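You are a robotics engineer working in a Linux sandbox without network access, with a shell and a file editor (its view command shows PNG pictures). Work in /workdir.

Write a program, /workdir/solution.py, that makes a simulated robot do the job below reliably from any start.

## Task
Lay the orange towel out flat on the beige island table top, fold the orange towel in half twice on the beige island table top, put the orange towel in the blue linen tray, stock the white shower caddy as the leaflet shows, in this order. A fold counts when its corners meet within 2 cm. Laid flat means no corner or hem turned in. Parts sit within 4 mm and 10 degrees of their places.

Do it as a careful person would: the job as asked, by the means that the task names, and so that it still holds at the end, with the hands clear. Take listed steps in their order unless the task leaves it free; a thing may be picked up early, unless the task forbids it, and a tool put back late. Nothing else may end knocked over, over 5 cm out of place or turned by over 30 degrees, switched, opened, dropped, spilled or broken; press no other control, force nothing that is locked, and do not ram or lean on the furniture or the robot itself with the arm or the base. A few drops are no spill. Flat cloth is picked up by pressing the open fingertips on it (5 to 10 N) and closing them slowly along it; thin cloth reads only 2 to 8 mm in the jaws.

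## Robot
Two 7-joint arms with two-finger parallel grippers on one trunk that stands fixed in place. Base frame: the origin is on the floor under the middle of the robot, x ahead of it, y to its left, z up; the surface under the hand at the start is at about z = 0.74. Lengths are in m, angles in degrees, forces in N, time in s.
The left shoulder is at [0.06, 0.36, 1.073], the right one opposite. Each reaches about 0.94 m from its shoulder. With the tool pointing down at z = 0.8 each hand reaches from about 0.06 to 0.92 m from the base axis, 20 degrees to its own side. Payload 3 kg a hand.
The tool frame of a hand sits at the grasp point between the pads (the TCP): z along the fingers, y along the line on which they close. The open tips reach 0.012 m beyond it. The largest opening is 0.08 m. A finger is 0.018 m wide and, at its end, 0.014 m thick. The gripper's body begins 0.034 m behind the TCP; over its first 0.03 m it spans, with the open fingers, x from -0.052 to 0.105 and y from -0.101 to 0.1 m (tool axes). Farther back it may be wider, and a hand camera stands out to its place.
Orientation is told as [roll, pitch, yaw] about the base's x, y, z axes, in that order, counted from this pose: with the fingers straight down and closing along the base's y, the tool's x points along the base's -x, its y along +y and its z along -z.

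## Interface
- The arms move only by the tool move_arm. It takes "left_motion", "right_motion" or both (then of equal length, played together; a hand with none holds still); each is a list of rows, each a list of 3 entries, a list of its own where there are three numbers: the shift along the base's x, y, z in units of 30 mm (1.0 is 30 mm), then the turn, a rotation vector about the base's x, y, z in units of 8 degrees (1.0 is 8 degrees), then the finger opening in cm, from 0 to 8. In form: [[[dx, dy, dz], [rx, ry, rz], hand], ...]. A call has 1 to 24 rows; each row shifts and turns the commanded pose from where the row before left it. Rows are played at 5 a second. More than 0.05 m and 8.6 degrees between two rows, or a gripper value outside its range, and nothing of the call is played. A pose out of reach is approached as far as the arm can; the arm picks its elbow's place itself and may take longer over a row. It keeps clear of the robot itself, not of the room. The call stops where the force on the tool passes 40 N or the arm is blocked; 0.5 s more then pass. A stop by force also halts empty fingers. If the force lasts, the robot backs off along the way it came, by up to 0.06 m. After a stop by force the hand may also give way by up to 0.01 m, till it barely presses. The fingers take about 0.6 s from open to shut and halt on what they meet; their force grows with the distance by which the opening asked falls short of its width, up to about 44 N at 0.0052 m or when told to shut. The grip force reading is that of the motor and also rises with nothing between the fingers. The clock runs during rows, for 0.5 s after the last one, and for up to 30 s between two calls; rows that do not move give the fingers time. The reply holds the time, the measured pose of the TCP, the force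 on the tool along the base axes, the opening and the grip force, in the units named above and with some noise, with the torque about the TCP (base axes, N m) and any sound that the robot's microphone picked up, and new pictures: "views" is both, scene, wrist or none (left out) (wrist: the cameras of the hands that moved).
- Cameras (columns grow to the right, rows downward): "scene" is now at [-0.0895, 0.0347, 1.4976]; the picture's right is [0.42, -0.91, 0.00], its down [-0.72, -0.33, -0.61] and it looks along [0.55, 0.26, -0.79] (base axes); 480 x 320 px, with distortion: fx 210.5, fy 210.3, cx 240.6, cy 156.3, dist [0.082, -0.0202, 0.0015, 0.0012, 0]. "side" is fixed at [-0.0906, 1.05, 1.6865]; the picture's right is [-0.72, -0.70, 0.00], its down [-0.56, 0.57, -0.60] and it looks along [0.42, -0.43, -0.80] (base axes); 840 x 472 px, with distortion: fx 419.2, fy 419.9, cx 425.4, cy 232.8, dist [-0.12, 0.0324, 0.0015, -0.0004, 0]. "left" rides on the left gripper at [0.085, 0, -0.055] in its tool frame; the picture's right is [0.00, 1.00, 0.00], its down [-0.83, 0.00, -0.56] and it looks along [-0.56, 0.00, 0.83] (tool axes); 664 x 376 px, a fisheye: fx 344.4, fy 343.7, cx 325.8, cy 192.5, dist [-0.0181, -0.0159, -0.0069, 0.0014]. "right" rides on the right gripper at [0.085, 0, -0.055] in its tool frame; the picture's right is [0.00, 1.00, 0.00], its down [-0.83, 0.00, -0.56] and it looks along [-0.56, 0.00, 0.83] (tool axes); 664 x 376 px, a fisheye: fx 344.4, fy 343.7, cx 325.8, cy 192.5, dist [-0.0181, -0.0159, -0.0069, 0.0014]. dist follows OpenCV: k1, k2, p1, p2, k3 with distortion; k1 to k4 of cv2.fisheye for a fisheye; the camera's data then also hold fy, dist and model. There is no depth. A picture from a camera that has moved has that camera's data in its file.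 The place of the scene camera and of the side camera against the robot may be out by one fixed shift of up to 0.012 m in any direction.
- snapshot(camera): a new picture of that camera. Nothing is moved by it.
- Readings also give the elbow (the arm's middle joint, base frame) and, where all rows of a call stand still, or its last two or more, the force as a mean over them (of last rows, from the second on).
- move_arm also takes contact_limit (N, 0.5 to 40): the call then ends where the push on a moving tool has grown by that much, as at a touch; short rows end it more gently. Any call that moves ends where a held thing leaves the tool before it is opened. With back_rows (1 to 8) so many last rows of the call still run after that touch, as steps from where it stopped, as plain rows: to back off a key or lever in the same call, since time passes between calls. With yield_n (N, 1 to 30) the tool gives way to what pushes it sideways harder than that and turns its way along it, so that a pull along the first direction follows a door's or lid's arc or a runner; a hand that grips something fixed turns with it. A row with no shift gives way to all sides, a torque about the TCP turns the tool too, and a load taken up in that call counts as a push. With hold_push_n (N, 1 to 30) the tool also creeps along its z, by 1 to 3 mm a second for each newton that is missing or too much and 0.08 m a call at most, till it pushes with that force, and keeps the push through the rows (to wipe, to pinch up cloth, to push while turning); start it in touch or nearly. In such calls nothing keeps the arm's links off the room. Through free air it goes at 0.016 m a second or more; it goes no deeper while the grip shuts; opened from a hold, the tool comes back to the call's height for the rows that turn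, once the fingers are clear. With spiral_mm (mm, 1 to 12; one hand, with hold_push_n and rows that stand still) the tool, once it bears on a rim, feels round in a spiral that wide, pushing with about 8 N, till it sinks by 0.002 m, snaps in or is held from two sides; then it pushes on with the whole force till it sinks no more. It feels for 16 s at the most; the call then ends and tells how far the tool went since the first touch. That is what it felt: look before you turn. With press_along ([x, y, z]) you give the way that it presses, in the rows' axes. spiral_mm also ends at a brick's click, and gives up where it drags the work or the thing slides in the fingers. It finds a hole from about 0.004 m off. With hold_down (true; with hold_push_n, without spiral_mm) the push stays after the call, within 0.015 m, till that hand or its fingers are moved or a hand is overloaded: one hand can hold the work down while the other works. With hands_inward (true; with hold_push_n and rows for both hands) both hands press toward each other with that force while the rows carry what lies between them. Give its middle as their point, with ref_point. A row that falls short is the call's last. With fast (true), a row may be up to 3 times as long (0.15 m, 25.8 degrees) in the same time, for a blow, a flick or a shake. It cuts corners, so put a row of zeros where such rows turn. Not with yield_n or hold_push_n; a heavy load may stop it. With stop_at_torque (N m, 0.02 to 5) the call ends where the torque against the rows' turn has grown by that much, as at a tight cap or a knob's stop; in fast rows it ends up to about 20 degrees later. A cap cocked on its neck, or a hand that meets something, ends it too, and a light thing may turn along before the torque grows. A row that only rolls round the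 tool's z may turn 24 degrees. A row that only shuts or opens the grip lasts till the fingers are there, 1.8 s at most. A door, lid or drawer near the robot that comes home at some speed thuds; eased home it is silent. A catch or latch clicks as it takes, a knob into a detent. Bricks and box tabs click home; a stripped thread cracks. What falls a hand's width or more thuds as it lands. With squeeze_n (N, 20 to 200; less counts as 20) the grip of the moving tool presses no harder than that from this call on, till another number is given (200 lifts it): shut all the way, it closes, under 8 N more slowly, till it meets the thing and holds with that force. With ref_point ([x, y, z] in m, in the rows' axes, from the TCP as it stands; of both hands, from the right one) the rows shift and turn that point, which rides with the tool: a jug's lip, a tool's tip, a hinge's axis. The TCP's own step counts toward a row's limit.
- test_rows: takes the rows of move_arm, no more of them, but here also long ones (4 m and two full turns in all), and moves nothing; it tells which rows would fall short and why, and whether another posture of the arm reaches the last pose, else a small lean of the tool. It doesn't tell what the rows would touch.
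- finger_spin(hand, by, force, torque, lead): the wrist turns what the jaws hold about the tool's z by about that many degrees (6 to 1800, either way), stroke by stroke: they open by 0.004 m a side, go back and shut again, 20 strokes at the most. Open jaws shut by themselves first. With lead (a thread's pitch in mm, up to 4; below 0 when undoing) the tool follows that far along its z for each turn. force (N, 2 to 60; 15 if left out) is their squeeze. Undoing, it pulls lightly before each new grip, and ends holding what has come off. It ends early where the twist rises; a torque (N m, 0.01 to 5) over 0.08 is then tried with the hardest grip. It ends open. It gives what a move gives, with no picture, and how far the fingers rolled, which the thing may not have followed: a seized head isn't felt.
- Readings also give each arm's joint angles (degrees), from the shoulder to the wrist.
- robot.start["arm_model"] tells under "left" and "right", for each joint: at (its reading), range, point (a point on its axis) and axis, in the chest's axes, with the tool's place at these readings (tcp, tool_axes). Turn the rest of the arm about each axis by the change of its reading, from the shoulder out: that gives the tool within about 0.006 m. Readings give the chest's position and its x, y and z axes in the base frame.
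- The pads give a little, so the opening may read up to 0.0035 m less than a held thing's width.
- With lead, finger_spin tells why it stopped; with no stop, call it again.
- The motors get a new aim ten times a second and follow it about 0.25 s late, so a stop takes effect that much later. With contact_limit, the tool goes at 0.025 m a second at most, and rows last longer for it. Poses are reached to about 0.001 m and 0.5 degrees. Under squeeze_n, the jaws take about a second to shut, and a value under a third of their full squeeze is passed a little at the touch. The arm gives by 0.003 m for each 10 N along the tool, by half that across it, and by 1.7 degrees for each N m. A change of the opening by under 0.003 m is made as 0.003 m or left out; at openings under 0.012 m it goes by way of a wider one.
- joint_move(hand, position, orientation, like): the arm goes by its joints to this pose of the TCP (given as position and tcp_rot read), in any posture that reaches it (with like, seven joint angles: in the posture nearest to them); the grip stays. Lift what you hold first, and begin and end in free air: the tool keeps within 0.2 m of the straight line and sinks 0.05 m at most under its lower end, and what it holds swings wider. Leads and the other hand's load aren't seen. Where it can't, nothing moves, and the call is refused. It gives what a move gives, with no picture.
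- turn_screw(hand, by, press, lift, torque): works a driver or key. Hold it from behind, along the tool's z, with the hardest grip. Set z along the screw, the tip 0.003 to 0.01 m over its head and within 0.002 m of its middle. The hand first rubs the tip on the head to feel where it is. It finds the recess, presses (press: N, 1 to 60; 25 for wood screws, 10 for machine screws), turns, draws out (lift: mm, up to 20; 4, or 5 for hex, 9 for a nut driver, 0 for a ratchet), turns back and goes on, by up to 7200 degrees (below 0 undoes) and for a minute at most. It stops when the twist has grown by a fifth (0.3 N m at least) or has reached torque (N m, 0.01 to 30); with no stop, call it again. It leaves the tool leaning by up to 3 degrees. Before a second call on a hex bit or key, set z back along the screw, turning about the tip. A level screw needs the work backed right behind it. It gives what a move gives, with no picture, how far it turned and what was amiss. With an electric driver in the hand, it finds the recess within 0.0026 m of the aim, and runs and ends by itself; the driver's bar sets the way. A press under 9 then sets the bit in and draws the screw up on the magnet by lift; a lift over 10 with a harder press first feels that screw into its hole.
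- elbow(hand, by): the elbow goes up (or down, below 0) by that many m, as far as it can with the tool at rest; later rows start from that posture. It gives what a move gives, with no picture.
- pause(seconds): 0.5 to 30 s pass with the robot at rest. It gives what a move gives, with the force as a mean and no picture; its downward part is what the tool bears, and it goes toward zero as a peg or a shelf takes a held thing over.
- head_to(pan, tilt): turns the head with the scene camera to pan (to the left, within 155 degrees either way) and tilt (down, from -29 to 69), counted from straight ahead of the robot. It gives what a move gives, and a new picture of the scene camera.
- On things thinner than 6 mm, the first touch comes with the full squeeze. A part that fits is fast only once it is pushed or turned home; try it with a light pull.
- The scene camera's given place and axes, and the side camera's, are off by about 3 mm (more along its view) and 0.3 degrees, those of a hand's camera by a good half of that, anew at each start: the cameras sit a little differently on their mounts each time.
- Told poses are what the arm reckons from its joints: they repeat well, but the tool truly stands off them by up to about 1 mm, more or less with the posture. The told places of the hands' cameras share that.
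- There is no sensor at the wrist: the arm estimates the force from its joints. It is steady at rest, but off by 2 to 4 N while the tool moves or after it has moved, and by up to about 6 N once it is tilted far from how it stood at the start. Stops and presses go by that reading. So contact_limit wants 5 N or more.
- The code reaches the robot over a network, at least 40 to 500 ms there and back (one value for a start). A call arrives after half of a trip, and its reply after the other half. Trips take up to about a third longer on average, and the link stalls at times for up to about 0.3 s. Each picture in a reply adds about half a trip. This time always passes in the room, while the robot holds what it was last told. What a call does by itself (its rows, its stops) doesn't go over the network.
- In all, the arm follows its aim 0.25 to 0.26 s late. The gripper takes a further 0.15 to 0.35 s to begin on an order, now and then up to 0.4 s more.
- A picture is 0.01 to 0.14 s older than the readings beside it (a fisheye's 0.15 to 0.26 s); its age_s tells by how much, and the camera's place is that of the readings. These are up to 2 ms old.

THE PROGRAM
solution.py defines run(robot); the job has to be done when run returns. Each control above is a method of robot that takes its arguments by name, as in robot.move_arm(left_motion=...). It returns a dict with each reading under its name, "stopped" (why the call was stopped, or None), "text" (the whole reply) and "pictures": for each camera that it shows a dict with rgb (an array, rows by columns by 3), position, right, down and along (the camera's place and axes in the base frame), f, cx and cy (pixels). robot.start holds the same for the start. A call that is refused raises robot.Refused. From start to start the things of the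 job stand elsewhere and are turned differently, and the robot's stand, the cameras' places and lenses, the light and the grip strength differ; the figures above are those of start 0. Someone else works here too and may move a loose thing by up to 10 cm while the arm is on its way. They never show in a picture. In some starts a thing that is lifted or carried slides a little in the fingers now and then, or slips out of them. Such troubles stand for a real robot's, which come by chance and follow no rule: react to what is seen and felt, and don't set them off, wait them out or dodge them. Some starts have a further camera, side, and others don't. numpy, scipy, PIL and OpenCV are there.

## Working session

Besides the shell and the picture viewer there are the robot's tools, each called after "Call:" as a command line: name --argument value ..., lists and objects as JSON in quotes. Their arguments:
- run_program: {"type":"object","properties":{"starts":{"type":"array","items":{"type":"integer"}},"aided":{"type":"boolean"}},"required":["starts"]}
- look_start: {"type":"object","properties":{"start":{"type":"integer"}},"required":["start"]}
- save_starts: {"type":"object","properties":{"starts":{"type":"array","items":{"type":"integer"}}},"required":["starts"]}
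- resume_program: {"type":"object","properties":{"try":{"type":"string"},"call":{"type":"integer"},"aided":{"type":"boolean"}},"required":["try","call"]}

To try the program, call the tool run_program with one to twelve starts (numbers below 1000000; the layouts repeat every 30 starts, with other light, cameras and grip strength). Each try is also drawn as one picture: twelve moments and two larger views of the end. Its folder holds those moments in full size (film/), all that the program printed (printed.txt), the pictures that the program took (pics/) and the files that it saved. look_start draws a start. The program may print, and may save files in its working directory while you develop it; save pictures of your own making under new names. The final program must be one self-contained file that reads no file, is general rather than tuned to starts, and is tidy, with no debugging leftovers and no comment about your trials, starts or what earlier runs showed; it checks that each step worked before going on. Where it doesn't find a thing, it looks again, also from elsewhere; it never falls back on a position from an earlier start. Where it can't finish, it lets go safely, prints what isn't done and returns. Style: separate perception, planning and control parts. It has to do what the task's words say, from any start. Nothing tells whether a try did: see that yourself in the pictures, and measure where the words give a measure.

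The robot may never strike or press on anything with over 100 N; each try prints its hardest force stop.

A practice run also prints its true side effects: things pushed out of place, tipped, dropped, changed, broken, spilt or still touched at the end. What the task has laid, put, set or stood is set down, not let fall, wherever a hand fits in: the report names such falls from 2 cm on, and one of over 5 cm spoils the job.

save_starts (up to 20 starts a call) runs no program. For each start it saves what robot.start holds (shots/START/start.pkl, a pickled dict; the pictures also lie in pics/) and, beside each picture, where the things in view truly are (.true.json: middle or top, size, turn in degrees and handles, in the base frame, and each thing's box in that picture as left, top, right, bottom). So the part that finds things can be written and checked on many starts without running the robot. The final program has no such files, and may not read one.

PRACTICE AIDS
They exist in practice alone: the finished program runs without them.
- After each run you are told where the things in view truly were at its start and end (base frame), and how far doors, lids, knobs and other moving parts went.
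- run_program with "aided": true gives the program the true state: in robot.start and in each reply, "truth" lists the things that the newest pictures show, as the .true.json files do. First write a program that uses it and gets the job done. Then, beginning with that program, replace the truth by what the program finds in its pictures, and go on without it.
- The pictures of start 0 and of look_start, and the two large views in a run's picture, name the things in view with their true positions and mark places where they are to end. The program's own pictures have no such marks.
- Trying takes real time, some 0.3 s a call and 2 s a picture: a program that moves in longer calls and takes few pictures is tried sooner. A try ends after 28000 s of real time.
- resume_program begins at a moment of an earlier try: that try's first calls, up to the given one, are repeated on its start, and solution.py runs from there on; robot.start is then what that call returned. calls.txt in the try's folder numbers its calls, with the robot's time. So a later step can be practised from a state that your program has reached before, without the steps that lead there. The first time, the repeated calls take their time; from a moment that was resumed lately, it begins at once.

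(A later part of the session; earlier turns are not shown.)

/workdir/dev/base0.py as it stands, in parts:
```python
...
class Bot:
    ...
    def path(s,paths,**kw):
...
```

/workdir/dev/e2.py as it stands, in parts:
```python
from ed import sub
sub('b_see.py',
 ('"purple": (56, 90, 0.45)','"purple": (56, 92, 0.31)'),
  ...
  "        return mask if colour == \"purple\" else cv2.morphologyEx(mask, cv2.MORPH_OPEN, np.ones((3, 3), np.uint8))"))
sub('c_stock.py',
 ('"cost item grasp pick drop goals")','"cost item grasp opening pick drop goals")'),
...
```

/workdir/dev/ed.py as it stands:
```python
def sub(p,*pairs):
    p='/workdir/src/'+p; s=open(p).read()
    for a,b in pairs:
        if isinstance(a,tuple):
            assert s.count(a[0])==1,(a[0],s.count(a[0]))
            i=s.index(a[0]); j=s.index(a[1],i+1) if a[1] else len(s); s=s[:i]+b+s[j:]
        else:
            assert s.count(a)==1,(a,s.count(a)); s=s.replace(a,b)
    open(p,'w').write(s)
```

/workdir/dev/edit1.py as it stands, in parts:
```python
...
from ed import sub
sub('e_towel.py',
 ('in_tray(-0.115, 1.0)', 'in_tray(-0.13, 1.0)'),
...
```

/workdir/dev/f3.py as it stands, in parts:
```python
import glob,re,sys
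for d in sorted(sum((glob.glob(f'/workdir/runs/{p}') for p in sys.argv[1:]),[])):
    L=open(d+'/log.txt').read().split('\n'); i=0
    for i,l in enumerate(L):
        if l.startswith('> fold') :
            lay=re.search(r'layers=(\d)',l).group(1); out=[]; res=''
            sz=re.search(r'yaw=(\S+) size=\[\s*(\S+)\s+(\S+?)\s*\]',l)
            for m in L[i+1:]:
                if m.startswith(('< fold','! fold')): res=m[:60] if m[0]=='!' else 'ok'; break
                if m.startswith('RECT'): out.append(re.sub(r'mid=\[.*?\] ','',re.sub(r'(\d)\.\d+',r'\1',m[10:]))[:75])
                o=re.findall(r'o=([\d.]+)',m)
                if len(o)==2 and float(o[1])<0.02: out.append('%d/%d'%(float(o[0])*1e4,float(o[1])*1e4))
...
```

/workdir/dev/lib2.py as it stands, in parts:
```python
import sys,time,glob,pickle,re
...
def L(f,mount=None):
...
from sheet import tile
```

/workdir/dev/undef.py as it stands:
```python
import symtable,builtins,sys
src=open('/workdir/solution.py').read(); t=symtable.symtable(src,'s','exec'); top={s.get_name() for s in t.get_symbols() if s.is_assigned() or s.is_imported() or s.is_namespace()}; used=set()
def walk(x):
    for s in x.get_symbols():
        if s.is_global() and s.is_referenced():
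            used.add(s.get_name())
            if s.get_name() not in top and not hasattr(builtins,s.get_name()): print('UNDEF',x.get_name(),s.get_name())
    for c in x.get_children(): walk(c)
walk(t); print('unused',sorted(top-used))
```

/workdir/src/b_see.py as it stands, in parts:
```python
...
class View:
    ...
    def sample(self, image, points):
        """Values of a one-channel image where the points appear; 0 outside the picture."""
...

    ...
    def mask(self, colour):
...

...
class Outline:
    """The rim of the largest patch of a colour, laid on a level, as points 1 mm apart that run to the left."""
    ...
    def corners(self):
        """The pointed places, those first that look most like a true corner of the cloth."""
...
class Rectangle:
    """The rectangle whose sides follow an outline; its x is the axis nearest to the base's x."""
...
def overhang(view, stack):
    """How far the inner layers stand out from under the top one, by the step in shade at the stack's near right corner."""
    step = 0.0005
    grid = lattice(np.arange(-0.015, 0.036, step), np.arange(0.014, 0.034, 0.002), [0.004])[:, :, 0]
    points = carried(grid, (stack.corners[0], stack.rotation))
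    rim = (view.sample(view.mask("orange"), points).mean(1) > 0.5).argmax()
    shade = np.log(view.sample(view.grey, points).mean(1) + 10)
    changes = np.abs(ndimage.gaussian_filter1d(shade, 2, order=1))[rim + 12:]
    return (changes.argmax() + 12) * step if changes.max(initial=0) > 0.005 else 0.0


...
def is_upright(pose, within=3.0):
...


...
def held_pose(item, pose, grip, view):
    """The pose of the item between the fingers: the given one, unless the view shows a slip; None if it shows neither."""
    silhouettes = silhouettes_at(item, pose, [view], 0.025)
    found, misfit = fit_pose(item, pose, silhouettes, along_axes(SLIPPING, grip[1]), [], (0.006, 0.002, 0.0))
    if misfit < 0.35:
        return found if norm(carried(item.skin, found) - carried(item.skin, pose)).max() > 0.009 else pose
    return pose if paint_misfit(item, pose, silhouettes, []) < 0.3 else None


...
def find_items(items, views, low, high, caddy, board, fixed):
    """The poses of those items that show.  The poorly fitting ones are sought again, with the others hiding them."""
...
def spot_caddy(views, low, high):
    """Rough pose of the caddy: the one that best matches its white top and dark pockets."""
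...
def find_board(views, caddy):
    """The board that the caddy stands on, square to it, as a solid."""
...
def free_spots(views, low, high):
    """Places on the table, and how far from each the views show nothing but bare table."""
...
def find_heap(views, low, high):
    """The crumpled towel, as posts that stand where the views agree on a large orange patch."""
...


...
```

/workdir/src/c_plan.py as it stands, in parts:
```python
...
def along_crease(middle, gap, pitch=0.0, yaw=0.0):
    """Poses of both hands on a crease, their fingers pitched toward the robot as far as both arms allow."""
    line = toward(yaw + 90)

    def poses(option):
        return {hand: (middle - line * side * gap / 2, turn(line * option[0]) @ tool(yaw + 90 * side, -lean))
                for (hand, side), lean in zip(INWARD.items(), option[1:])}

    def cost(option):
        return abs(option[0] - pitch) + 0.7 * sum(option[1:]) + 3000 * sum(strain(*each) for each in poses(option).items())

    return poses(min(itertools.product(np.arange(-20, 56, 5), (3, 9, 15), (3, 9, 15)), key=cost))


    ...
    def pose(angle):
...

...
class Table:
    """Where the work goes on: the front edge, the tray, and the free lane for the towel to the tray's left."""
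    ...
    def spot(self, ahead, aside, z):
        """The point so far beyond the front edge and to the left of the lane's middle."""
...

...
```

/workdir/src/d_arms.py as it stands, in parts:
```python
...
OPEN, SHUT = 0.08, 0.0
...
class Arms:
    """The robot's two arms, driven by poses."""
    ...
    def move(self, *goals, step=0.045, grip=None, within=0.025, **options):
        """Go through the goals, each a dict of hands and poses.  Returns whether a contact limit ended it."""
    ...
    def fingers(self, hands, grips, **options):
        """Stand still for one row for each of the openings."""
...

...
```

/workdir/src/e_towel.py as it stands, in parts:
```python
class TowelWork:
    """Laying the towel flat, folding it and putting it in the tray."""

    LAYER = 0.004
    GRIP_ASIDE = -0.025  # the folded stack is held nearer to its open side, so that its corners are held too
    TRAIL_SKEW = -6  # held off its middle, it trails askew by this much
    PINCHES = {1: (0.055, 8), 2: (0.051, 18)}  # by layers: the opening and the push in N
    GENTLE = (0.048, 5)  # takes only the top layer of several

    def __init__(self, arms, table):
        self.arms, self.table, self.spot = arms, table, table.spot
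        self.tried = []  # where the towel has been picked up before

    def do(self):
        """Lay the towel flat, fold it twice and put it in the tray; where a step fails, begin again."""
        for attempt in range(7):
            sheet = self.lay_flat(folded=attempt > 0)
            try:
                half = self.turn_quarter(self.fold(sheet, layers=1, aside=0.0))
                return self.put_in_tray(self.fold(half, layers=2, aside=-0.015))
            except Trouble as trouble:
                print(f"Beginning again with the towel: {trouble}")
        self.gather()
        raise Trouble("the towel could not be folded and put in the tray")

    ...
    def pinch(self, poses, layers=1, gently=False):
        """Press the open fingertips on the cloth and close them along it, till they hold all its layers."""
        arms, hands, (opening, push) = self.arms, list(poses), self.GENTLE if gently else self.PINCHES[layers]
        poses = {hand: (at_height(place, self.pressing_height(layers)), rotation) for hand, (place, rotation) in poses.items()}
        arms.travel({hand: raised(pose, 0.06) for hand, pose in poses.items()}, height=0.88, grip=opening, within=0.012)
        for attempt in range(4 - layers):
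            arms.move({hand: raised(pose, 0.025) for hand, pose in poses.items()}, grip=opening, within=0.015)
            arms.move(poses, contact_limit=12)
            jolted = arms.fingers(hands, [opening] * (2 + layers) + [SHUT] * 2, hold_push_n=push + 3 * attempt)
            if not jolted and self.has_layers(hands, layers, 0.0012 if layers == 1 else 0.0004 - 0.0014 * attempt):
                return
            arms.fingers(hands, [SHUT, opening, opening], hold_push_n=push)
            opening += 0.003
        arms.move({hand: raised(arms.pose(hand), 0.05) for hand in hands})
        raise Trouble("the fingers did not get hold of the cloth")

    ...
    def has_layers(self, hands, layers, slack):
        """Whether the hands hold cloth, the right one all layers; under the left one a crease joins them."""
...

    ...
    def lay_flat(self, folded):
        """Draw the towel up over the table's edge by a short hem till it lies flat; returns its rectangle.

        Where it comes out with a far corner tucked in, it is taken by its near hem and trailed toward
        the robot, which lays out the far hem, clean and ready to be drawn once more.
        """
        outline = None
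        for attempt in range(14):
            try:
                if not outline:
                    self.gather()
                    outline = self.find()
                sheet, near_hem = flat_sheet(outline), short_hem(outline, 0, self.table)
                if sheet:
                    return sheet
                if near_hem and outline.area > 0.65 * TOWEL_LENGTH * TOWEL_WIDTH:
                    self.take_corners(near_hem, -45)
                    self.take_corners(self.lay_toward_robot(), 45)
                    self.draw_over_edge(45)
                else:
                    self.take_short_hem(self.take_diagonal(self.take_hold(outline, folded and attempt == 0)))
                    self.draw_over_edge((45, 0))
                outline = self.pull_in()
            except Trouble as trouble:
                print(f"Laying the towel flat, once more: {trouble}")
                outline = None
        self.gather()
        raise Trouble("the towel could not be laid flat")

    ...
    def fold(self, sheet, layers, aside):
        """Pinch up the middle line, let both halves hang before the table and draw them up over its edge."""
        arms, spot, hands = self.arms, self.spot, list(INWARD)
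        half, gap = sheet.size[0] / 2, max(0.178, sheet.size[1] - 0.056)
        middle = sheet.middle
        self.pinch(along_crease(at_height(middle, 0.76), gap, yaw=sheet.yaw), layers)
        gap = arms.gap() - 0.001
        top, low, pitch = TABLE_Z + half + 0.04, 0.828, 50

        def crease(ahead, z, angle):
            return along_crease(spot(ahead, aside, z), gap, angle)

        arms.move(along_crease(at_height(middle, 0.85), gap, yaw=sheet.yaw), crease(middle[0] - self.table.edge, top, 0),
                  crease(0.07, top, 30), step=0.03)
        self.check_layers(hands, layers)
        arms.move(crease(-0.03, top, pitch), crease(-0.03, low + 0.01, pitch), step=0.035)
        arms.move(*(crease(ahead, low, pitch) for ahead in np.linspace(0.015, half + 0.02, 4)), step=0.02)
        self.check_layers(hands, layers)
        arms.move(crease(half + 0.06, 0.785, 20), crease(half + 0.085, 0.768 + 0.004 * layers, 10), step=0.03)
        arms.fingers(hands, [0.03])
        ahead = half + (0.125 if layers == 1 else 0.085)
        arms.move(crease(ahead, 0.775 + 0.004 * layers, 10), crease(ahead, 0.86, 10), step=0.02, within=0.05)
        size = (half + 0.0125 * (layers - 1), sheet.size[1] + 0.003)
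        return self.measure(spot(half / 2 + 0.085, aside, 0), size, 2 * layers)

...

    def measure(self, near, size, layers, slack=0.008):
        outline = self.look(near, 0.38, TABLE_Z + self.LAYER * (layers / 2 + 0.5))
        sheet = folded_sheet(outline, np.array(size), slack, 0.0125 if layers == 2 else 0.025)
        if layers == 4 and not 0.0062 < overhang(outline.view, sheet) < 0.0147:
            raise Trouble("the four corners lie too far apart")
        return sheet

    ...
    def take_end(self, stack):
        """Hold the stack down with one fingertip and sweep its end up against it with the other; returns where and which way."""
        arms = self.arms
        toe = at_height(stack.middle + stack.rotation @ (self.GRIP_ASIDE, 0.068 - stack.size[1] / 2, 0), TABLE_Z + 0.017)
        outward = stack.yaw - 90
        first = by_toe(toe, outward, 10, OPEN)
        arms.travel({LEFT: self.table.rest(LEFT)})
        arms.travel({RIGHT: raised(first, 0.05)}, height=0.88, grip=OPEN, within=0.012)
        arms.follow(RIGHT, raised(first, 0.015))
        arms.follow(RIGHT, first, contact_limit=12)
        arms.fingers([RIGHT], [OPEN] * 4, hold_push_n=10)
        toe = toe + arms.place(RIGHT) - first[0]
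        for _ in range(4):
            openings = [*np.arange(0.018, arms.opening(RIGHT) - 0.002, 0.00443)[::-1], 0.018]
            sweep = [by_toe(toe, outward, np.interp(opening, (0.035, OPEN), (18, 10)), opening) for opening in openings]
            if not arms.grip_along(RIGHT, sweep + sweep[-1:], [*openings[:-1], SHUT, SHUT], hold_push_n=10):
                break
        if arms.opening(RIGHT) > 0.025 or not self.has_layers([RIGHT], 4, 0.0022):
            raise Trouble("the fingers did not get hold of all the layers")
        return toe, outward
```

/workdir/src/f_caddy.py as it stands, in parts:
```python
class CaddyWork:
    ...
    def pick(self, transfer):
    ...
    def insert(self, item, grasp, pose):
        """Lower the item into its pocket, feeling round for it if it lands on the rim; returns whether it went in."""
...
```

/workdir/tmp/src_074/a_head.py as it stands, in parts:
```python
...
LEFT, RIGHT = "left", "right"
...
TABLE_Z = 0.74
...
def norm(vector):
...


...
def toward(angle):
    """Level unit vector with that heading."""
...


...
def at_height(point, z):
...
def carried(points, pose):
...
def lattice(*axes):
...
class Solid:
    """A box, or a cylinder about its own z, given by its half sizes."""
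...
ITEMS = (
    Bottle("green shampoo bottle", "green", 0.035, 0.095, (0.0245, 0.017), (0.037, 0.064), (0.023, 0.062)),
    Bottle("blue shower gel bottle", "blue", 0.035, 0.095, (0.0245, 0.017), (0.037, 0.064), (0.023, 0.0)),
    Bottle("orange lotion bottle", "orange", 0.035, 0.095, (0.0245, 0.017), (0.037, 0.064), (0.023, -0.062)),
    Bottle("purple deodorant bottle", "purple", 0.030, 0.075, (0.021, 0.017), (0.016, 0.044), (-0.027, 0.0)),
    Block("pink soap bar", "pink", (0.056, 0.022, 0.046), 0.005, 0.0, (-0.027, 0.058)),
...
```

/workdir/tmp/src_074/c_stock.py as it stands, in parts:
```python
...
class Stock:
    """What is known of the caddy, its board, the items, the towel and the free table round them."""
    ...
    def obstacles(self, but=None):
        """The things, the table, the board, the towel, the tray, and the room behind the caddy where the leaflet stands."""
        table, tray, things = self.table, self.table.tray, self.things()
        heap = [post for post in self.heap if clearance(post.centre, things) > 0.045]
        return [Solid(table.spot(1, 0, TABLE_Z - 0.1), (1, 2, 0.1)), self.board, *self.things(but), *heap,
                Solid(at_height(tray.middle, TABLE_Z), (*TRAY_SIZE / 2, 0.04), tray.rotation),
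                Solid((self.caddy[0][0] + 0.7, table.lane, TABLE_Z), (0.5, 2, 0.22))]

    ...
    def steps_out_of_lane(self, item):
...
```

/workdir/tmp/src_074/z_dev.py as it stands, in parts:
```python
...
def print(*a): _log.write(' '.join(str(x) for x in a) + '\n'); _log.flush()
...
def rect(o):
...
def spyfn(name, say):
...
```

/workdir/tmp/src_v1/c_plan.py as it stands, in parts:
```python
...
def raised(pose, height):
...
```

```bash
cd /workdir; cat > dev/oh3.py <<'EOF'
import sys; sys.path.insert(0,'/workdir/dev')
from lib2 import *
for l in open('/workdir/tmp/oh.txt'):
    m=re.match(r'(\d+)_(\d+) (\d+) 4 oh=(\S+) D=(\S+) D3=\S+ (\[\[.*?\]\])',l)
    if not m or float(m[4])>10.2: continue
    view,t=L(glob.glob(f'/workdir/runs/{m[1]}_start{m[2]}/snap_{int(m[3]):03d}_*')[0]); stack=Rectangle(Outline(view,'orange',TABLE_Z+0.01))
    step = 0.0005
    grid = lattice(np.arange(-0.015, 0.036, step), np.arange(0.014, 0.034, 0.002), [0.004])[:, :, 0]
    points = carried(grid, (stack.corners[0], stack.rotation))
    rim = (view.sample(view.mask("orange"), points).mean(1) > 0.5).argmax()
    shade = np.log(view.sample(view.grey, points).mean(1) + 10)
    ch = ndimage.gaussian_filter1d(shade, 2, order=1)[rim:]
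    loc=eval(m[6])
    print(m[1],m[2],m[3],'oh',m[4],'true',loc[3][0]-loc[2][0],'D',m[5],' '.join(f'{x*1000:4.0f}' for x in ch[2:30:2]))
EOF
python dev/oh3.py; python dev/f3.py '077*' | cut -c1-200
```

```text
071 180 10 oh 9.0 true 12 D 15.1  -22  -14   -7   -3   -2   -1    5   15   19   14    4   -2   -2   -0
072 244 137 oh 9.0 true 10 D 12.1  -26  -15   -5   -1   -2   -3    1   15   24   15    1   -3   -1    1
072 244 144 oh 9.0 true 10 D 12.1  -26  -13   -3   -1   -2   -3    5   19   24   12   -0   -2   -1    0
072 250 135 oh 9.5 true 12 D 13.4   11    0   -4   -3   -2   -3   -2    6   17   18    9    2   -1   -1
072 263 178 oh 8.5 true 11 D 14.0   -9   -8   -5   -4   -4    0   12   24   21    8    0   -1    1    1
072 263 185 oh 8.0 true 10 D 14.0  -20  -13   -5   -1   -1    2   14   21   14    3   -1   -1    1    1
072 266 244 oh 0.0 true 2 D 32.7   16   13    5    1   -0   -1   -1   -1   -0   -0   -1   -2   -1    1
072 266 251 oh 0.0 true 2 D 32.7   13    6    2    0   -0   -1   -1   -0    0    0   -0   -0   -0   -1
073 263 15 oh 7.0 true 10 D 13.0  -18  -11   -5   -1    5   18   25   17    5   -1   -2   -0    1    1
074 288 126 oh 10.0 true 12 D 18.0    1   -3   -4   -3   -2   -3   -2    3   14   20   13    4    0    1
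074 288 138 oh 9.0 true 12 D 17.1  -21  -13   -7   -5   -5   -3    4   15   21   18    8    1   -1    1
075 320 105 oh 9.0 true 11 D 22.6  -19  -13   -5   -2   -3   -3    3   12   16   11    4    0   -1   -1
077 361 331 oh 6.0 true 8 D 35.7  -21   -9   -2   10   24   26   17    8    2    1   -0   -2   -2   -1
077 362 173 oh 7.5 true 8 D 13.0  -18  -13   -8   -3    3   12   20   20   11    2   -1   -1   -1   -1
077 362 185 oh 6.0 true 9 D 14.0  -17  -11   -4    4   13   19   17    9    2   -1   -1    0    0   -0
077 377 193 oh 10.0 true 13 D 15.0  -17  -13   -6   -2   -3   -5   -5    2   14   21   17    7    0   -1
077 382 201 oh 8.0 true 13 D 15.8  -20  -12   -5   -1    2    7   12   15   14    9    5    2    1   -1
077 382 213 oh 8.0 true 12 D 14.1  -19  -14   -8   -3    3   11   20   24   20   11    4   -0   -1   -1
077 385 134 oh 8.5 true 10 D 12.6  -16  -14   -8   -5   -4   -1    9   20   22   14    4   -1   -1    0
077 385 146 oh 7.5 true 9 D 12.6  -18  -12   -5   -0    3    9   16   17    9    1   -2   -1   -0    0
077 389 401 oh 9.0 true 10 D 16.6  -13  -10   -5   -1   -1   -2    2   10   17   13    4   -1   -1    1
077 389 413 oh 9.0 true 10 D 16.1  -19  -12   -5   -1   -2   -1    4   16   27   21    6   -1   -2   -2
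077_361 1 -2.4 73/57 39/54 39/54 39/37 37/37 yaw=0 size=[234 285] ext=[244 299] gaps=[3 0 7 3] bulge=10 whole=False) ok
077_361 2 -2.4 70/90 57/80 54/78 54/78 51/75 yaw=-2 size=[156  243] ext=[159 247] gaps=[ 7  3 11  7] bulge=8 whole=True) ! fold: the four corners lie too far apart
077_361 1 2.7  
077_362 1 0.3 77/38 38/38 38/38 38/38 38/38 yaw=1 size=[235 290] ext=[242  297] gaps=[3 0 5  3 ] bulge=7 whole=False) ok
077_362 2 -2.1 88/101 77/91 77/88 77/88 73/80 yaw=-1 size=[158 242] ext=[160 246] gaps=[ 9  6 21  5] bulge=15 whole=True) ok
077_362 1 2.1 38/42 38/38 38/38 38/38 38/38 yaw=0 size=[234  287] ext=[246 295] gaps=[2 1 5  4] bulge=10 whole=False) ok
077_362 2 -3.1  ! fold: stopped in row 1 (left hand): the arm was blocked (a
077_373 1 -2.2 66/39 39/39 39/39 39/39 39/39 yaw=1 size=[233 288] ext=[243 297] gaps=[1   2 5 3 ] bulge=8 whole=False) ok
077_373 2 -1.7 86/97 74/86 70/82 70/82 66/78 yaw=2 size=[159 239 ] ext=[161 244] gaps=[ 7  3 12  4] bulge=8 whole=True) ! fold: the four corners lie too far apart
077_373 1 1.1 70/70 39/43 39/43 39/43 39/43 yaw=0 size=[236 293] ext=[243 303] gaps=[2 0  5 4] bulge=8 whole=False) ok
077_373 2 -1.2 66/94 59/82 59/78 59/78 51/74 yaw=3 size=[153 236] ext=[161 244] gaps=[ 5  0 13 11] bulge=10 whole=True) ! fold: the four corners lie too far apart
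077_377 1 -0.6 44/78 42/42 42/42 39/42 39/42 yaw=0 size=[235 285] ext=[244 293] gaps=[3 0 5 1] bulge=8 whole=False) ok
077_377 2 -2.6 86/101 75/91 73/86 73/86 65/81 yaw=0 size=[158 242] ext=[162 248] gaps=[ 8  5 12  3] bulge=9 whole=True) ok
077_380 1 0.3 39/39 39/39 39/39 39/39 36/39 yaw=0 size=[235 290] ext=[243 300] gaps=[3 1 6 1] bulge=9 whole=False) ok
077_380 2 -1.4 81/91 73/83 70/83 70/83 62/78 yaw=0 size=[158 244] ext=[163 247] gaps=[ 9   4 14  3] bulge=10 whole=True) ok
077_380 1 2.5 65/44 39/42 39/42 39/42 36/42 yaw=0 size=[234  290] ext=[244 299 ] gaps=[3 4 6 4] bulge=10 whole=False) ok
077_380 2 -1.4 83/47 86/57 ! fold: the fingers did not get hold of the cloth
077_380 1 2.7 70/65 39/39 39/39 39/39 39/39 yaw=1 size=[237 288] ext=[245 294] gaps=[2 0 1 3] bulge=6 whole=False) ok
077_380 2 -2.2 95/95 86/88 83/86 83/86 78/78 yaw=-0 size=[158 244] ext=[161 248] gaps=[ 9  3 10  4] bulge=7 whole=True) ok
077_380 1 2.7  
077_382 1 -0.1 38/82 36/41 38/38 36/38 36/38 yaw=0 size=[234  286] ext=[244 296] gaps=[4 0 8 3] bulge=11 whole=False) ok
077_382 2 -2.8 84/91 70/84 67/82 67/82 72/77 yaw=1 size=[152 242] ext=[159 246.   ] gaps=[10  2 10  3] bulge=8 whole=Tru ok
077_383 1 0.1 68/74 40/40 40/37 40/37 37/37 yaw=0 size=[235 285] ext=[247 293] gaps=[3 2 6 4] bulge=10 whole=False) ok
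077_383 2 -2.5 95/109 87/92 84/87 84/87 77/81 yaw=0 size=[158 241] ext=[160 246] gaps=[ 9  3 11.     4] bulge=7 whole=Tru ok
077_384 1 0.1 38/70 38/41 38/41 38/41 38/38 yaw=0 size=[235 289] ext=[242 300] gaps=[2 3 4 3] bulge=8 whole=False) ok
077_384 2 -2.1 81/61 67/92 57/81 57/78 57/78 43/72 yaw=1 size=[152  236] ext=[161  245] gaps=[ 8  1 17   9] bulge=12 whole=Tru ok
077_385 1 1.2 63/42 55/42 55/42 55/42 53/42 yaw=3 size=[235 290] ext=[242 302] gaps=[4 0 1 0] bulge=8 whole=False) ok
077_385 2 -0.8 82/80 71/71 67/67 67/65 59/59 yaw=-4 size=[155  241] ext=[159  245] gaps=[ 7    8 12  5] bulge=8 whole=Tr ok
077_389 1 0.3 44/63 44/40 44/40 42/40 42/40 yaw=-0 size=[236  283] ext=[244 302] gaps=[5  1 5 1] bulge=11 whole=False) ok
077_389 2 -1.6 69/105 61/90 57/86 57/86 50/82 yaw=0 size=[154 241] ext=[160 245] gaps=[ 9   1  15  6] bulge=10 whole=True ok
```

```bash
cd /workdir; python - <<'EOF'
import sys; sys.path.insert(0,'/workdir/dev')
from ed import sub
sub('b_see.py',
 ('''    changes = np.abs(ndimage.gaussian_filter1d(shade, 2, order=1))[rim + 12:]
    return (changes.argmax() + 12) * step if changes.max(initial=0) > 0.005 else 0.0''',
  '''    rises = ndimage.gaussian_filter1d(shade, 2, order=1)[rim + 8:]
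    return (rises.argmax() + 8) * step if rises.max(initial=0) > 0.005 else 0.0'''),
 ('''    if misfit < 0.35:
        return found if norm(''','''    if misfit < 0.35 and (is_upright(pose, 45) or not item.round):  # one view tells too little of a lying bottle's tilt
        return found if norm('''))
sub('e_towel.py',
 ('''    GENTLE = (0.048, 5)  # takes only the top layer of several
''','''    GENTLE = (0.048, 5)  # takes only the top layer of several
    CREASES = {1: (0.001, 0.25), 2: (0.001, 0.0)}  # by layers: the shift and turn that allow for the cloth's thickness
'''),
 ('''            jolted = arms.fingers(hands, [opening] * (2 + layers) + [SHUT] * 2, hold_push_n=push + 3 * attempt)
            if not jolted and self.has_layers(''',
  '''            jolted = arms.fingers(hands, [opening] * (2 + layers) + [SHUT] * 2, hold_push_n=push + 3 * attempt)
            if jolted and layers == 1:  # the fingertips straddle the cloth and bear on the bare table
                arms.move({hand: raised(arms.pose(hand), 0.0015) for hand in hands})
                jolted = arms.fingers(hands, [SHUT] * 2)
            if not jolted and self.has_layers('''),
 ('''        middle = sheet.middle
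        self.pinch(along_crease(at_height(middle, 0.76), gap, yaw=sheet.yaw), layers)''',
  '''        shift, skew = self.CREASES[layers]
        middle, yaw = sheet.middle - toward(sheet.yaw) * shift, sheet.yaw + skew
        self.pinch(along_crease(at_height(middle, 0.76), gap, yaw=yaw), layers)'''),
 ('along_crease(at_height(middle, 0.85), gap, yaw=sheet.yaw)','along_crease(at_height(middle, 0.85), gap, yaw=yaw)'),
 ('''size, 2 * layers)''','''size, 2 * layers, corners=layers == 2)'''),
 ('''    def measure(self, near, size, layers, slack=0.008):
''','''    def measure(self, near, size, layers, slack=0.008, corners=False):
'''),
 ('''        if layers == 4 and not 0.0062 < overhang(outline.view, sheet) < 0.0147:''','''        if corners and not 0.0047 < overhang(outline.view, sheet) < 0.0147:'''),
 ('self.has_layers([RIGHT], 4, 0.0022)','self.has_layers([RIGHT], 4, 0.0025)'))
sub('c_plan.py', ('(3, 9, 15), (3, 9, 15)','(4, 9, 15), (4, 9, 15)'))
sub('c_stock.py',
 ('''        """The things, the table, the board, the towel, the tray, and the room behind the caddy where the leaflet stands."""
        table, tray, things = self.table, self.table.tray, self.things()
''','''        """The things, table, board, towel and tray, the leaflet behind the caddy, and the furniture beside the table."""
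        table, tray, things = self.table, self.table.tray, self.things()
        end = (self.spots[0][:, 1] + self.spots[1])[self.spots[1] > 0].max(initial=self.caddy[0][1] + 0.2)
'''),
 ('''                Solid((self.caddy[0][0] + 0.7, table.lane, TABLE_Z), (0.5, 2, 0.22))]''',
  '''                Solid((self.caddy[0][0] + 0.7, table.lane, TABLE_Z), (0.5, 2, 0.22)),
                Solid((table.edge + 0.69, end + 0.565, TABLE_Z), (0.5, 0.5, 0.42))]'''))
EOF
python - <<'EOF'
import sys; sys.path.insert(0,'/workdir/dev')
from lib2 import *
# table end as perceived; overhang with the signed step
for run in ('077_start361','077_start367','077_start384','077_start386','077_start389'):
    fs=sorted(glob.glob(f'/workdir/runs/{run}/snap_*c_survey.pkl'))
    off=(0.15,-0.35) if int(run[-3:])%30 in (7,26,29) else (0.05,-0.05) if run[-3:]=='384' else (0,0)
    for k in range(0,min(len(fs),18),6):
        vs=[L(f)[0] for f in fs[k:k+6]]; low=np.array([0.282+off[0]-0.03,0.3+off[1]-0.15,0]); high=low+(0.53,0.95,0)
        p,r=free_spots(vs,low,high); print(run,k,round((p[:,1]+r)[r>0].max()-off[1],3))
EOF
python dev/oh.py '07[1-7]*' > tmp/oh_new.txt; diff <(cut -d' ' -f1-5 tmp/oh.txt) <(cut -d' ' -f1-5 tmp/oh_new.txt)
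```

```text
077_start361 0 1.1
077_start361 6 1.1
077_start361 12 1.1
077_start367 0 1.1
077_start367 6 1.1
077_start367 12 1.1
077_start384 0 1.1
077_start384 6 1.1
077_start384 12 1.1
077_start386 0 1.1
077_start386 6 1.1
077_start386 12 1.1
077_start389 0 1.1
077_start389 6 1.1
077_start389 12 1.095
57c57
< 077_361 331 4 oh=6.0 D=35.7
---
> 077_361 331 4 oh=5.5 D=35.7
```

```bash
cd /workdir; python - <<'EOF'
import sys; sys.path.insert(0,'/workdir/dev')
from ed import sub
sub('e_towel.py',
 ('arms.move({hand: raised(arms.pose(hand), 0.0015) for hand in hands})','arms.move({hand: raised(arms.pose(hand), 0.0015) for hand in hands}, grip=opening)'),
 ('''    LAYER = 0.004
''','''    PATIENCE = 2200  # s on the clock, after which no fresh start is made
    LAYER = 0.004
'''),
 ('''        for attempt in range(7):
            sheet''','''        for attempt in range(12):
            sheet'''),
 ('''        for attempt in range(14):
            try:
                if not outline:''','''        for attempt in range(25):
            try:
                if not outline:'''),
 ('''                if sheet:
                    return sheet
''','''                if sheet:
                    return sheet
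                if self.arms.reading["time"] > self.PATIENCE:
                    break
'''))
EOF
cat > dev/full3.py <<'EOF'
_look = TowelWork.look
def look(self, *a, **k):
    o = _look(self, *a, **k); rect(o); print('CORNERS', [(c.tip[:2].round(3).tolist(), round(c.inward), round(c.flaw)) for c in o.corners()]); return o
TowelWork.look = look
spyfn('overhang', lambda r, *a: f'{r*1000:.1f}')
class Enough(Exception): pass
_mv = Arms.move
def mv(self, *a, **k):
    if SPY[0].last['time'] > 2600: raise Enough()
    return _mv(self, *a, **k)
Arms.move = mv
EOF
./mk.sh final; python dev/undef.py; ./mk.sh full3; python - <<'EOF'
import sys; sys.path.insert(0,'/workdir/dev')
from lib2 import *
fs=sorted(glob.glob(f'/workdir/runs/077_start367/snap_*c_survey.pkl'))[:6]
vs=[L(f)[0] for f in fs]
class T: pass
tray=T(); tray.middle=np.array([0.64,-0.335,0.77]); tray.rotation=np.eye(3); tray.corners=tray.middle+np.array([[0.165,0.11,0],[-0.165,-0.11,0]])
table=Table(0.432,tray); low,high=table.spot(-0.03,-0.15,0),table.spot(0.5,0.8,0)
caddy=spot_caddy(vs,low,high); stock=Stock(table,caddy,find_board(vs,caddy),find_heap(vs,low,high),free_spots(vs,low,high))
stock.loose|=find_items(list(ITEMS),vs,low,high,caddy,stock.board,stock.things())
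o=stock.obstacles()[-1]; print(o.centre-o.half,o.centre+o.half)
it=[i for i in ITEMS if i.colour=='purple'][0]
for tr in stock.steps_out_of_lane(it):
    if tr: print(tr[0].cost,tr[0].pick[0],tr[0].drop[0],tr[0].drop[1][:,2]); 
EOF
```

```text
2175 solution.py
unused ['run']
2273 solution.py
[0.622 0.818 0.32 ] [1.622 1.818 1.16 ]
4.656321546130253 [0.495 0.154 0.759] [0.572 0.603 0.759] [-0. -0. -1.]
1.020151615066055 [0.618 0.357 0.844] [0.562 0.603 0.834] [ 0.  0. -1.]
1.0443811918977561 [0.56  0.388 0.844] [0.562 0.603 0.834] [ 0.  0. -1.]
0.995334222864546 [0.603 0.457 0.844] [0.562 0.603 0.834] [ 0.  0. -1.]
1.3358868620801514 [0.495 0.313 0.778] [0.562 0.603 0.768] [ 0.  0. -1.]
```

```bash
cd /workdir; grep -l "steps_to_seat" dev/*.py; for f in $(grep -l "steps_to_seat" dev/*.py | grep -v "_cur\|edit" | tail -1); do cat $f; done
```

```text
dev/e1.py
dev/e2.py
dev/p1.py
dev/t14.py
dev/t9.py
# t9.py RUN START [k] : rebuild Stock from a survey, and show the plan
from t4 import *
from p1 import ang
def rebuild(run,s,k=-1,noheap=False):
    d=f'/workdir/runs/{run}_start{s}'; low,high=region(d); fs=surveys(d)[k]; views,T=load(fs)
    edge,lane=low[0]+0.03,low[1]+0.15
    tray=types.SimpleNamespace(middle=np.array([edge+0.208,lane-0.288,0.775]),rotation=np.eye(3),corners=np.array([[0,lane-0.178,0]]))
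    table=Table(edge,tray); c=spot_caddy(views[:6],low,high)
    seated=[i for i in ITEMS if i.name in T and norm(T[i.name]['centre']-seat(i,c)[0])<0.008]
    c=fit_caddy(c,views,[x for i in seated for x in i.solids(seat(i,c))],pickle.load(open(fs[-1],'rb'))['mount'])[0]
    st=Stock(table,c,find_board(views,c),[] if noheap else find_heap(views,low,high),free_spots(views,low,high))
    if noheap:
        P,R=st.spots; R2=np.minimum.reduce([P[:,0]-edge,edge+0.48-P[:,0],P[:,1]-lane+0.175,lane+0.24-P[:,1]]); st.spots=P,np.maximum(R,R2)
    for i in ITEMS:
        p=pose_in_pocket(i,c,views,st.things())
        if is_home(i,p,c,0.004): st.seated.append(i)
        elif p is not None: st.loose[i]=p
    st.loose|=find_items([i for i in ITEMS if i not in st.poses()],views,low,high,c,st.board,st.things())
    return st,views,T
if __name__=='__main__':
  for noheap in (False,True):
    st,views,T=rebuild(sys.argv[1],sys.argv[2],int(sys.argv[3]) if len(sys.argv)>3 else -1,noheap)
    it=next(i for i in ITEMS if i not in st.seated); p=st.loose[it]; print(it.name,p[0],p[1].round(2).tolist(),T[it.name]['centre'],'spot',st.free_spot(it))
    n=sum(best_pose(it,g,[Goal(p,0)],PICK_PLAY,st.obstacles(it))[1] is not None for g in grasps(it)); print(' picks',n,'of',len(grasps(it)))
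    for l in st.steps_to_seat(it): print('  ',len(l),*([l[0].item.colour,round(l[0].cost,1),ang(l[0].pick),l[0].drop[0],ang(l[0].drop)] if l else []))
```

```bash
cd /workdir; cat dev/p1.py; cat dev/t14.py | head -50
```

```text
from lib2 import *
import json,types
def layout(s):
    T={}
    for f in glob.glob(f'/workdir/shots/{s}/pics/*.true.json'):
        j=json.load(open(f)); j=j if isinstance(j,list) else j.get('things',j)
        T.update({t['name']:t for t in j if 'centre' in t})
    off={2:(.05,0),5:(.05,0),17:(.05,0),4:(0,.05),13:(0,.05),8:(.05,-.05),18:(.05,-.05),20:(.05,-.05),24:(.05,-.05),10:(.1,-.05),23:(.1,-.05),21:(.05,-.1)}.get(s,(.15,-.35) if s in(7,22,26,27,29) else (0,0)); o=np.array([*off,0])
    tray=types.SimpleNamespace(middle=o+[0.49,0.015,0.775],rotation=np.eye(3),corners=np.array([o+[0.3,0.125,0]]))
    table=Table(0.282+o[0],tray); caddy=(o+[0.561,0.7,CADDY_TOP_Z],np.eye(3)); board=Solid(o+[0.475,0.685,0.745],BOARD_SIZE/2)
    P=lattice(np.arange(0.3,0.78,0.02),np.arange(0.14,1.08,0.02),[TABLE_Z]).reshape(-1,3)
    R=np.minimum.reduce([P[:,0]-0.282,1.08-P[:,1],0.77-P[:,0],P[:,1]-0.125,Solid((0.76,0.92,0.74),(0.16,0.11,1)).distance(P)])
    st=Stock(table,caddy,board,[],(P+o,R))
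    for it in ITEMS:
        t=T[it.name]; c=np.array(t['centre']); Rz=turn(t['yaw']*Z)
        if t['tilt']==90: rot=Rz@turn(90*X)
        elif t['tilt']:
            away=unit((c-board.centre-np.clip(c-board.centre,-board.half+0.02,board.half-0.02))*(1,1,0)); ax=Rz[:,0]*np.sign(Rz[:,0]@away); rot=turn(np.cross(Z,ax)*t['tilt'])@Rz
        else: rot=Rz
        st.loose[it]=(c,rot)
    return st
def ang(p): return np.round(Rotation.from_matrix(p[1]@tool()).as_euler('xyz',degrees=True)).astype(int).tolist()
def show(st,tr,dt):
    end=compose(tr.drop,inverse(tr.grasp.pose)); it=tr.item; se=norm(end[0]-seat(it,st.caddy)[0])<0.02
    g=lambda p,pl: room(carried(hand_points(tr.grasp.width+pl),p),st.obstacles(it))*1e3
    txt=f"{it.colour[:3]} c{tr.cost:.1f} g{(tr.grasp.pose[0]*1e3).round().astype(int).tolist()}{tr.grasp.cost:.1f} pick{ang(tr.pick)} r{g(tr.pick,PICK_PLAY):.0f} drop{ang(tr.drop)} r{g(tr.drop,DROP_PLAY):.0f} "+(f"d{(end[0]-seat(it,st.caddy)[0])[2]*1e3:.0f}" if se else f"-> {end[0][:2]} up{end[1][2,2]:.2f}")+f" {dt:.1f}s"
    was=is_upright(st.loose[it])
    if se: del st.loose[it]; st.seated.append(it)
    else: st.loose[it]=resting(it,end[0],levelled(it,end[1]),TABLE_Z)
    if not(se and was and tr.cost<(6 if it.round else 16)) or len(sys.argv)==2: print('   ',txt.replace(', ',','))
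if __name__=='__main__':
  print([len(grasps(i)) for i in ITEMS])
  for s in map(int,sys.argv[1:]):
    st=layout(s); print(s); T0=time.time()
    for it in st.in_lane():
        t0=time.time(); tr=next((l for l in st.steps_out_of_lane(it) if l),None)
        if tr: show(st,tr[0],time.time()-t0)
        else: print('   NO PARK',it.colour)
    for it in ITEMS:
        for k in range(5):
            if it in st.seated: break
            t0=time.time(); tr=next((l[0] for l in st.steps_to_seat(it) if l),None)
            if tr is None: print('   STUCK',it.colour); del st.loose[it]; st.seated.append(it); break
            show(st,tr,time.time()-t0)
from lib3 import *
st,vs,T=stock_of('/workdir/runs/072_start241',440,458)
it=ITEMS[4]; print({i.colour:p[0] for i,p in st.loose.items()}, st.free_spot(it))
for steps in st.steps_to_seat(it): print(len(steps), [tr(t) for t in steps[:2]])
print([(round(heading(g.pose[1][:,0])),round(g.cost,1)) for g in st.stopovers(it,False)])
around=st.obstacles(it)
for g in grasps(it):
    c,p=best_pose(it,g,st.seats(it),DROP_PLAY,around)
    if p is not None:
        c2,p2=best_pose(it,g,[Goal(st.loose[it],0)],DROP_PLAY,around); c3,p3=best_pose(it,g,[Goal(st.loose[it],0)],DROP_PLAY,around[:-1])
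        print((g.pose[0]*1e3).round(0), round(g.cost,1), round(c,1), ang(p), round(c2,1), round(c3,1))
pl,r=st.spots; r=np.minimum(r,clearance(pl,[st.board,*st.things(it)]))
ok=r>0.045
print(np.column_stack([pl[ok][:,:2],r[ok],[span(LEFT,(p,tool())) for p in pl[ok]]])[::9].round(2).tolist())
```

```bash
cd /workdir/dev; (OMP_NUM_THREADS=1 timeout 280 python p1.py $(seq 0 2 29) > ../tmp/pa.txt 2>&1 &) ; OMP_NUM_THREADS=1 timeout 280 python p1.py $(seq 1 2 29) > ../tmp/pb.txt 2>&1; sleep 5; cat ../tmp/pa.txt ../tmp/pb.txt | awk '/^[0-9]/{printf "\n%s:", $0; next} {printf " | %s %s %s", $1,$2,($0 ~ /->/ ? $(NF-1) : "seat")}' | cut -c1-260
```

```text
(no output)
```

```bash
cd /workdir/dev; (OMP_NUM_THREADS=1 timeout 75 python -u p1.py 0 8 4 > ../tmp/pa.txt 2>&1 &) ; OMP_NUM_THREADS=1 timeout 75 python -u p1.py 7 1 29 > ../tmp/pb.txt 2>&1; cat ../tmp/pa.txt ../tmp/pb.txt | cut -c1-160
```

```text
[59, 59, 59, 60, 686, 612]
0
    blu c11.1 g[-4,0,20]0.0 pick[0,38,91] r3 drop[0,-52,-90] r10 -> [0.54 0.26] up1.00 2.1s
    pin c12.1 g[24,0,21]3.2 pick[0,18,-70] r12 drop[0,30,90] r5 d4 6.7s
8
    blu c8.3 g[-4,0,12]0.0 pick[0,45,90] r6 drop[0,-45,-90] r12 -> [0.53 0.23] up1.00 3.2s
    pin c8.8 g[0,10,11]1.4 pick[0,-45,-18] r6 drop[0,45,-30] r12 -> [0.53 0.23] up1.00 11.6s
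4
[59, 59, 59, 60, 686, 612]
7
    pur c8.6 g[-4,0,10]0.0 pick[0,52,-90] r4 drop[0,-38,-45] r12 -> [0.55 0.59] up1.00 0.3s
1
    pur c27.2 g[-4,0,10]0.0 pick[0,52,-90] r4 drop[0,52,120] r4 -> [0.36 0.9 ] up0.00 2.1s
    blu c1.7 g[-4,0,20]0.0 pick[0,0,-92] r10 drop[0,0,-92] r9 -> [0.54 0.26] up0.00 7.7s
    blu c6.8 g[-4,0,20]0.0 pick[0,45,-92] r7 drop[0,-45,-90] r12 -> [0.54 0.26] up1.00 2.3s
    pur c10.1 g[-4,0,10]0.0 pick[0,52,120] r4 drop[0,-38,-90] r12 -> [0.54 0.26] up1.00 4.2s
29
```

```bash
cd /workdir/dev; pkill -f p1.py; (OMP_NUM_THREADS=1 nohup nice -n 19 timeout 2400 python -u p1.py $(seq 0 29) > ../tmp/pall.txt 2>&1 &); cd ..; head -c 300 solution.py
```

```text
"""Lay a towel flat, fold it twice, put it in the linen tray, then stock the shower caddy.

The file has four parts: what the things are like, perception (hand cameras only), planning (pure
geometry) and control (the arms, the skills and the job).  Lengths are in m, angles in degrees, and
places are
```

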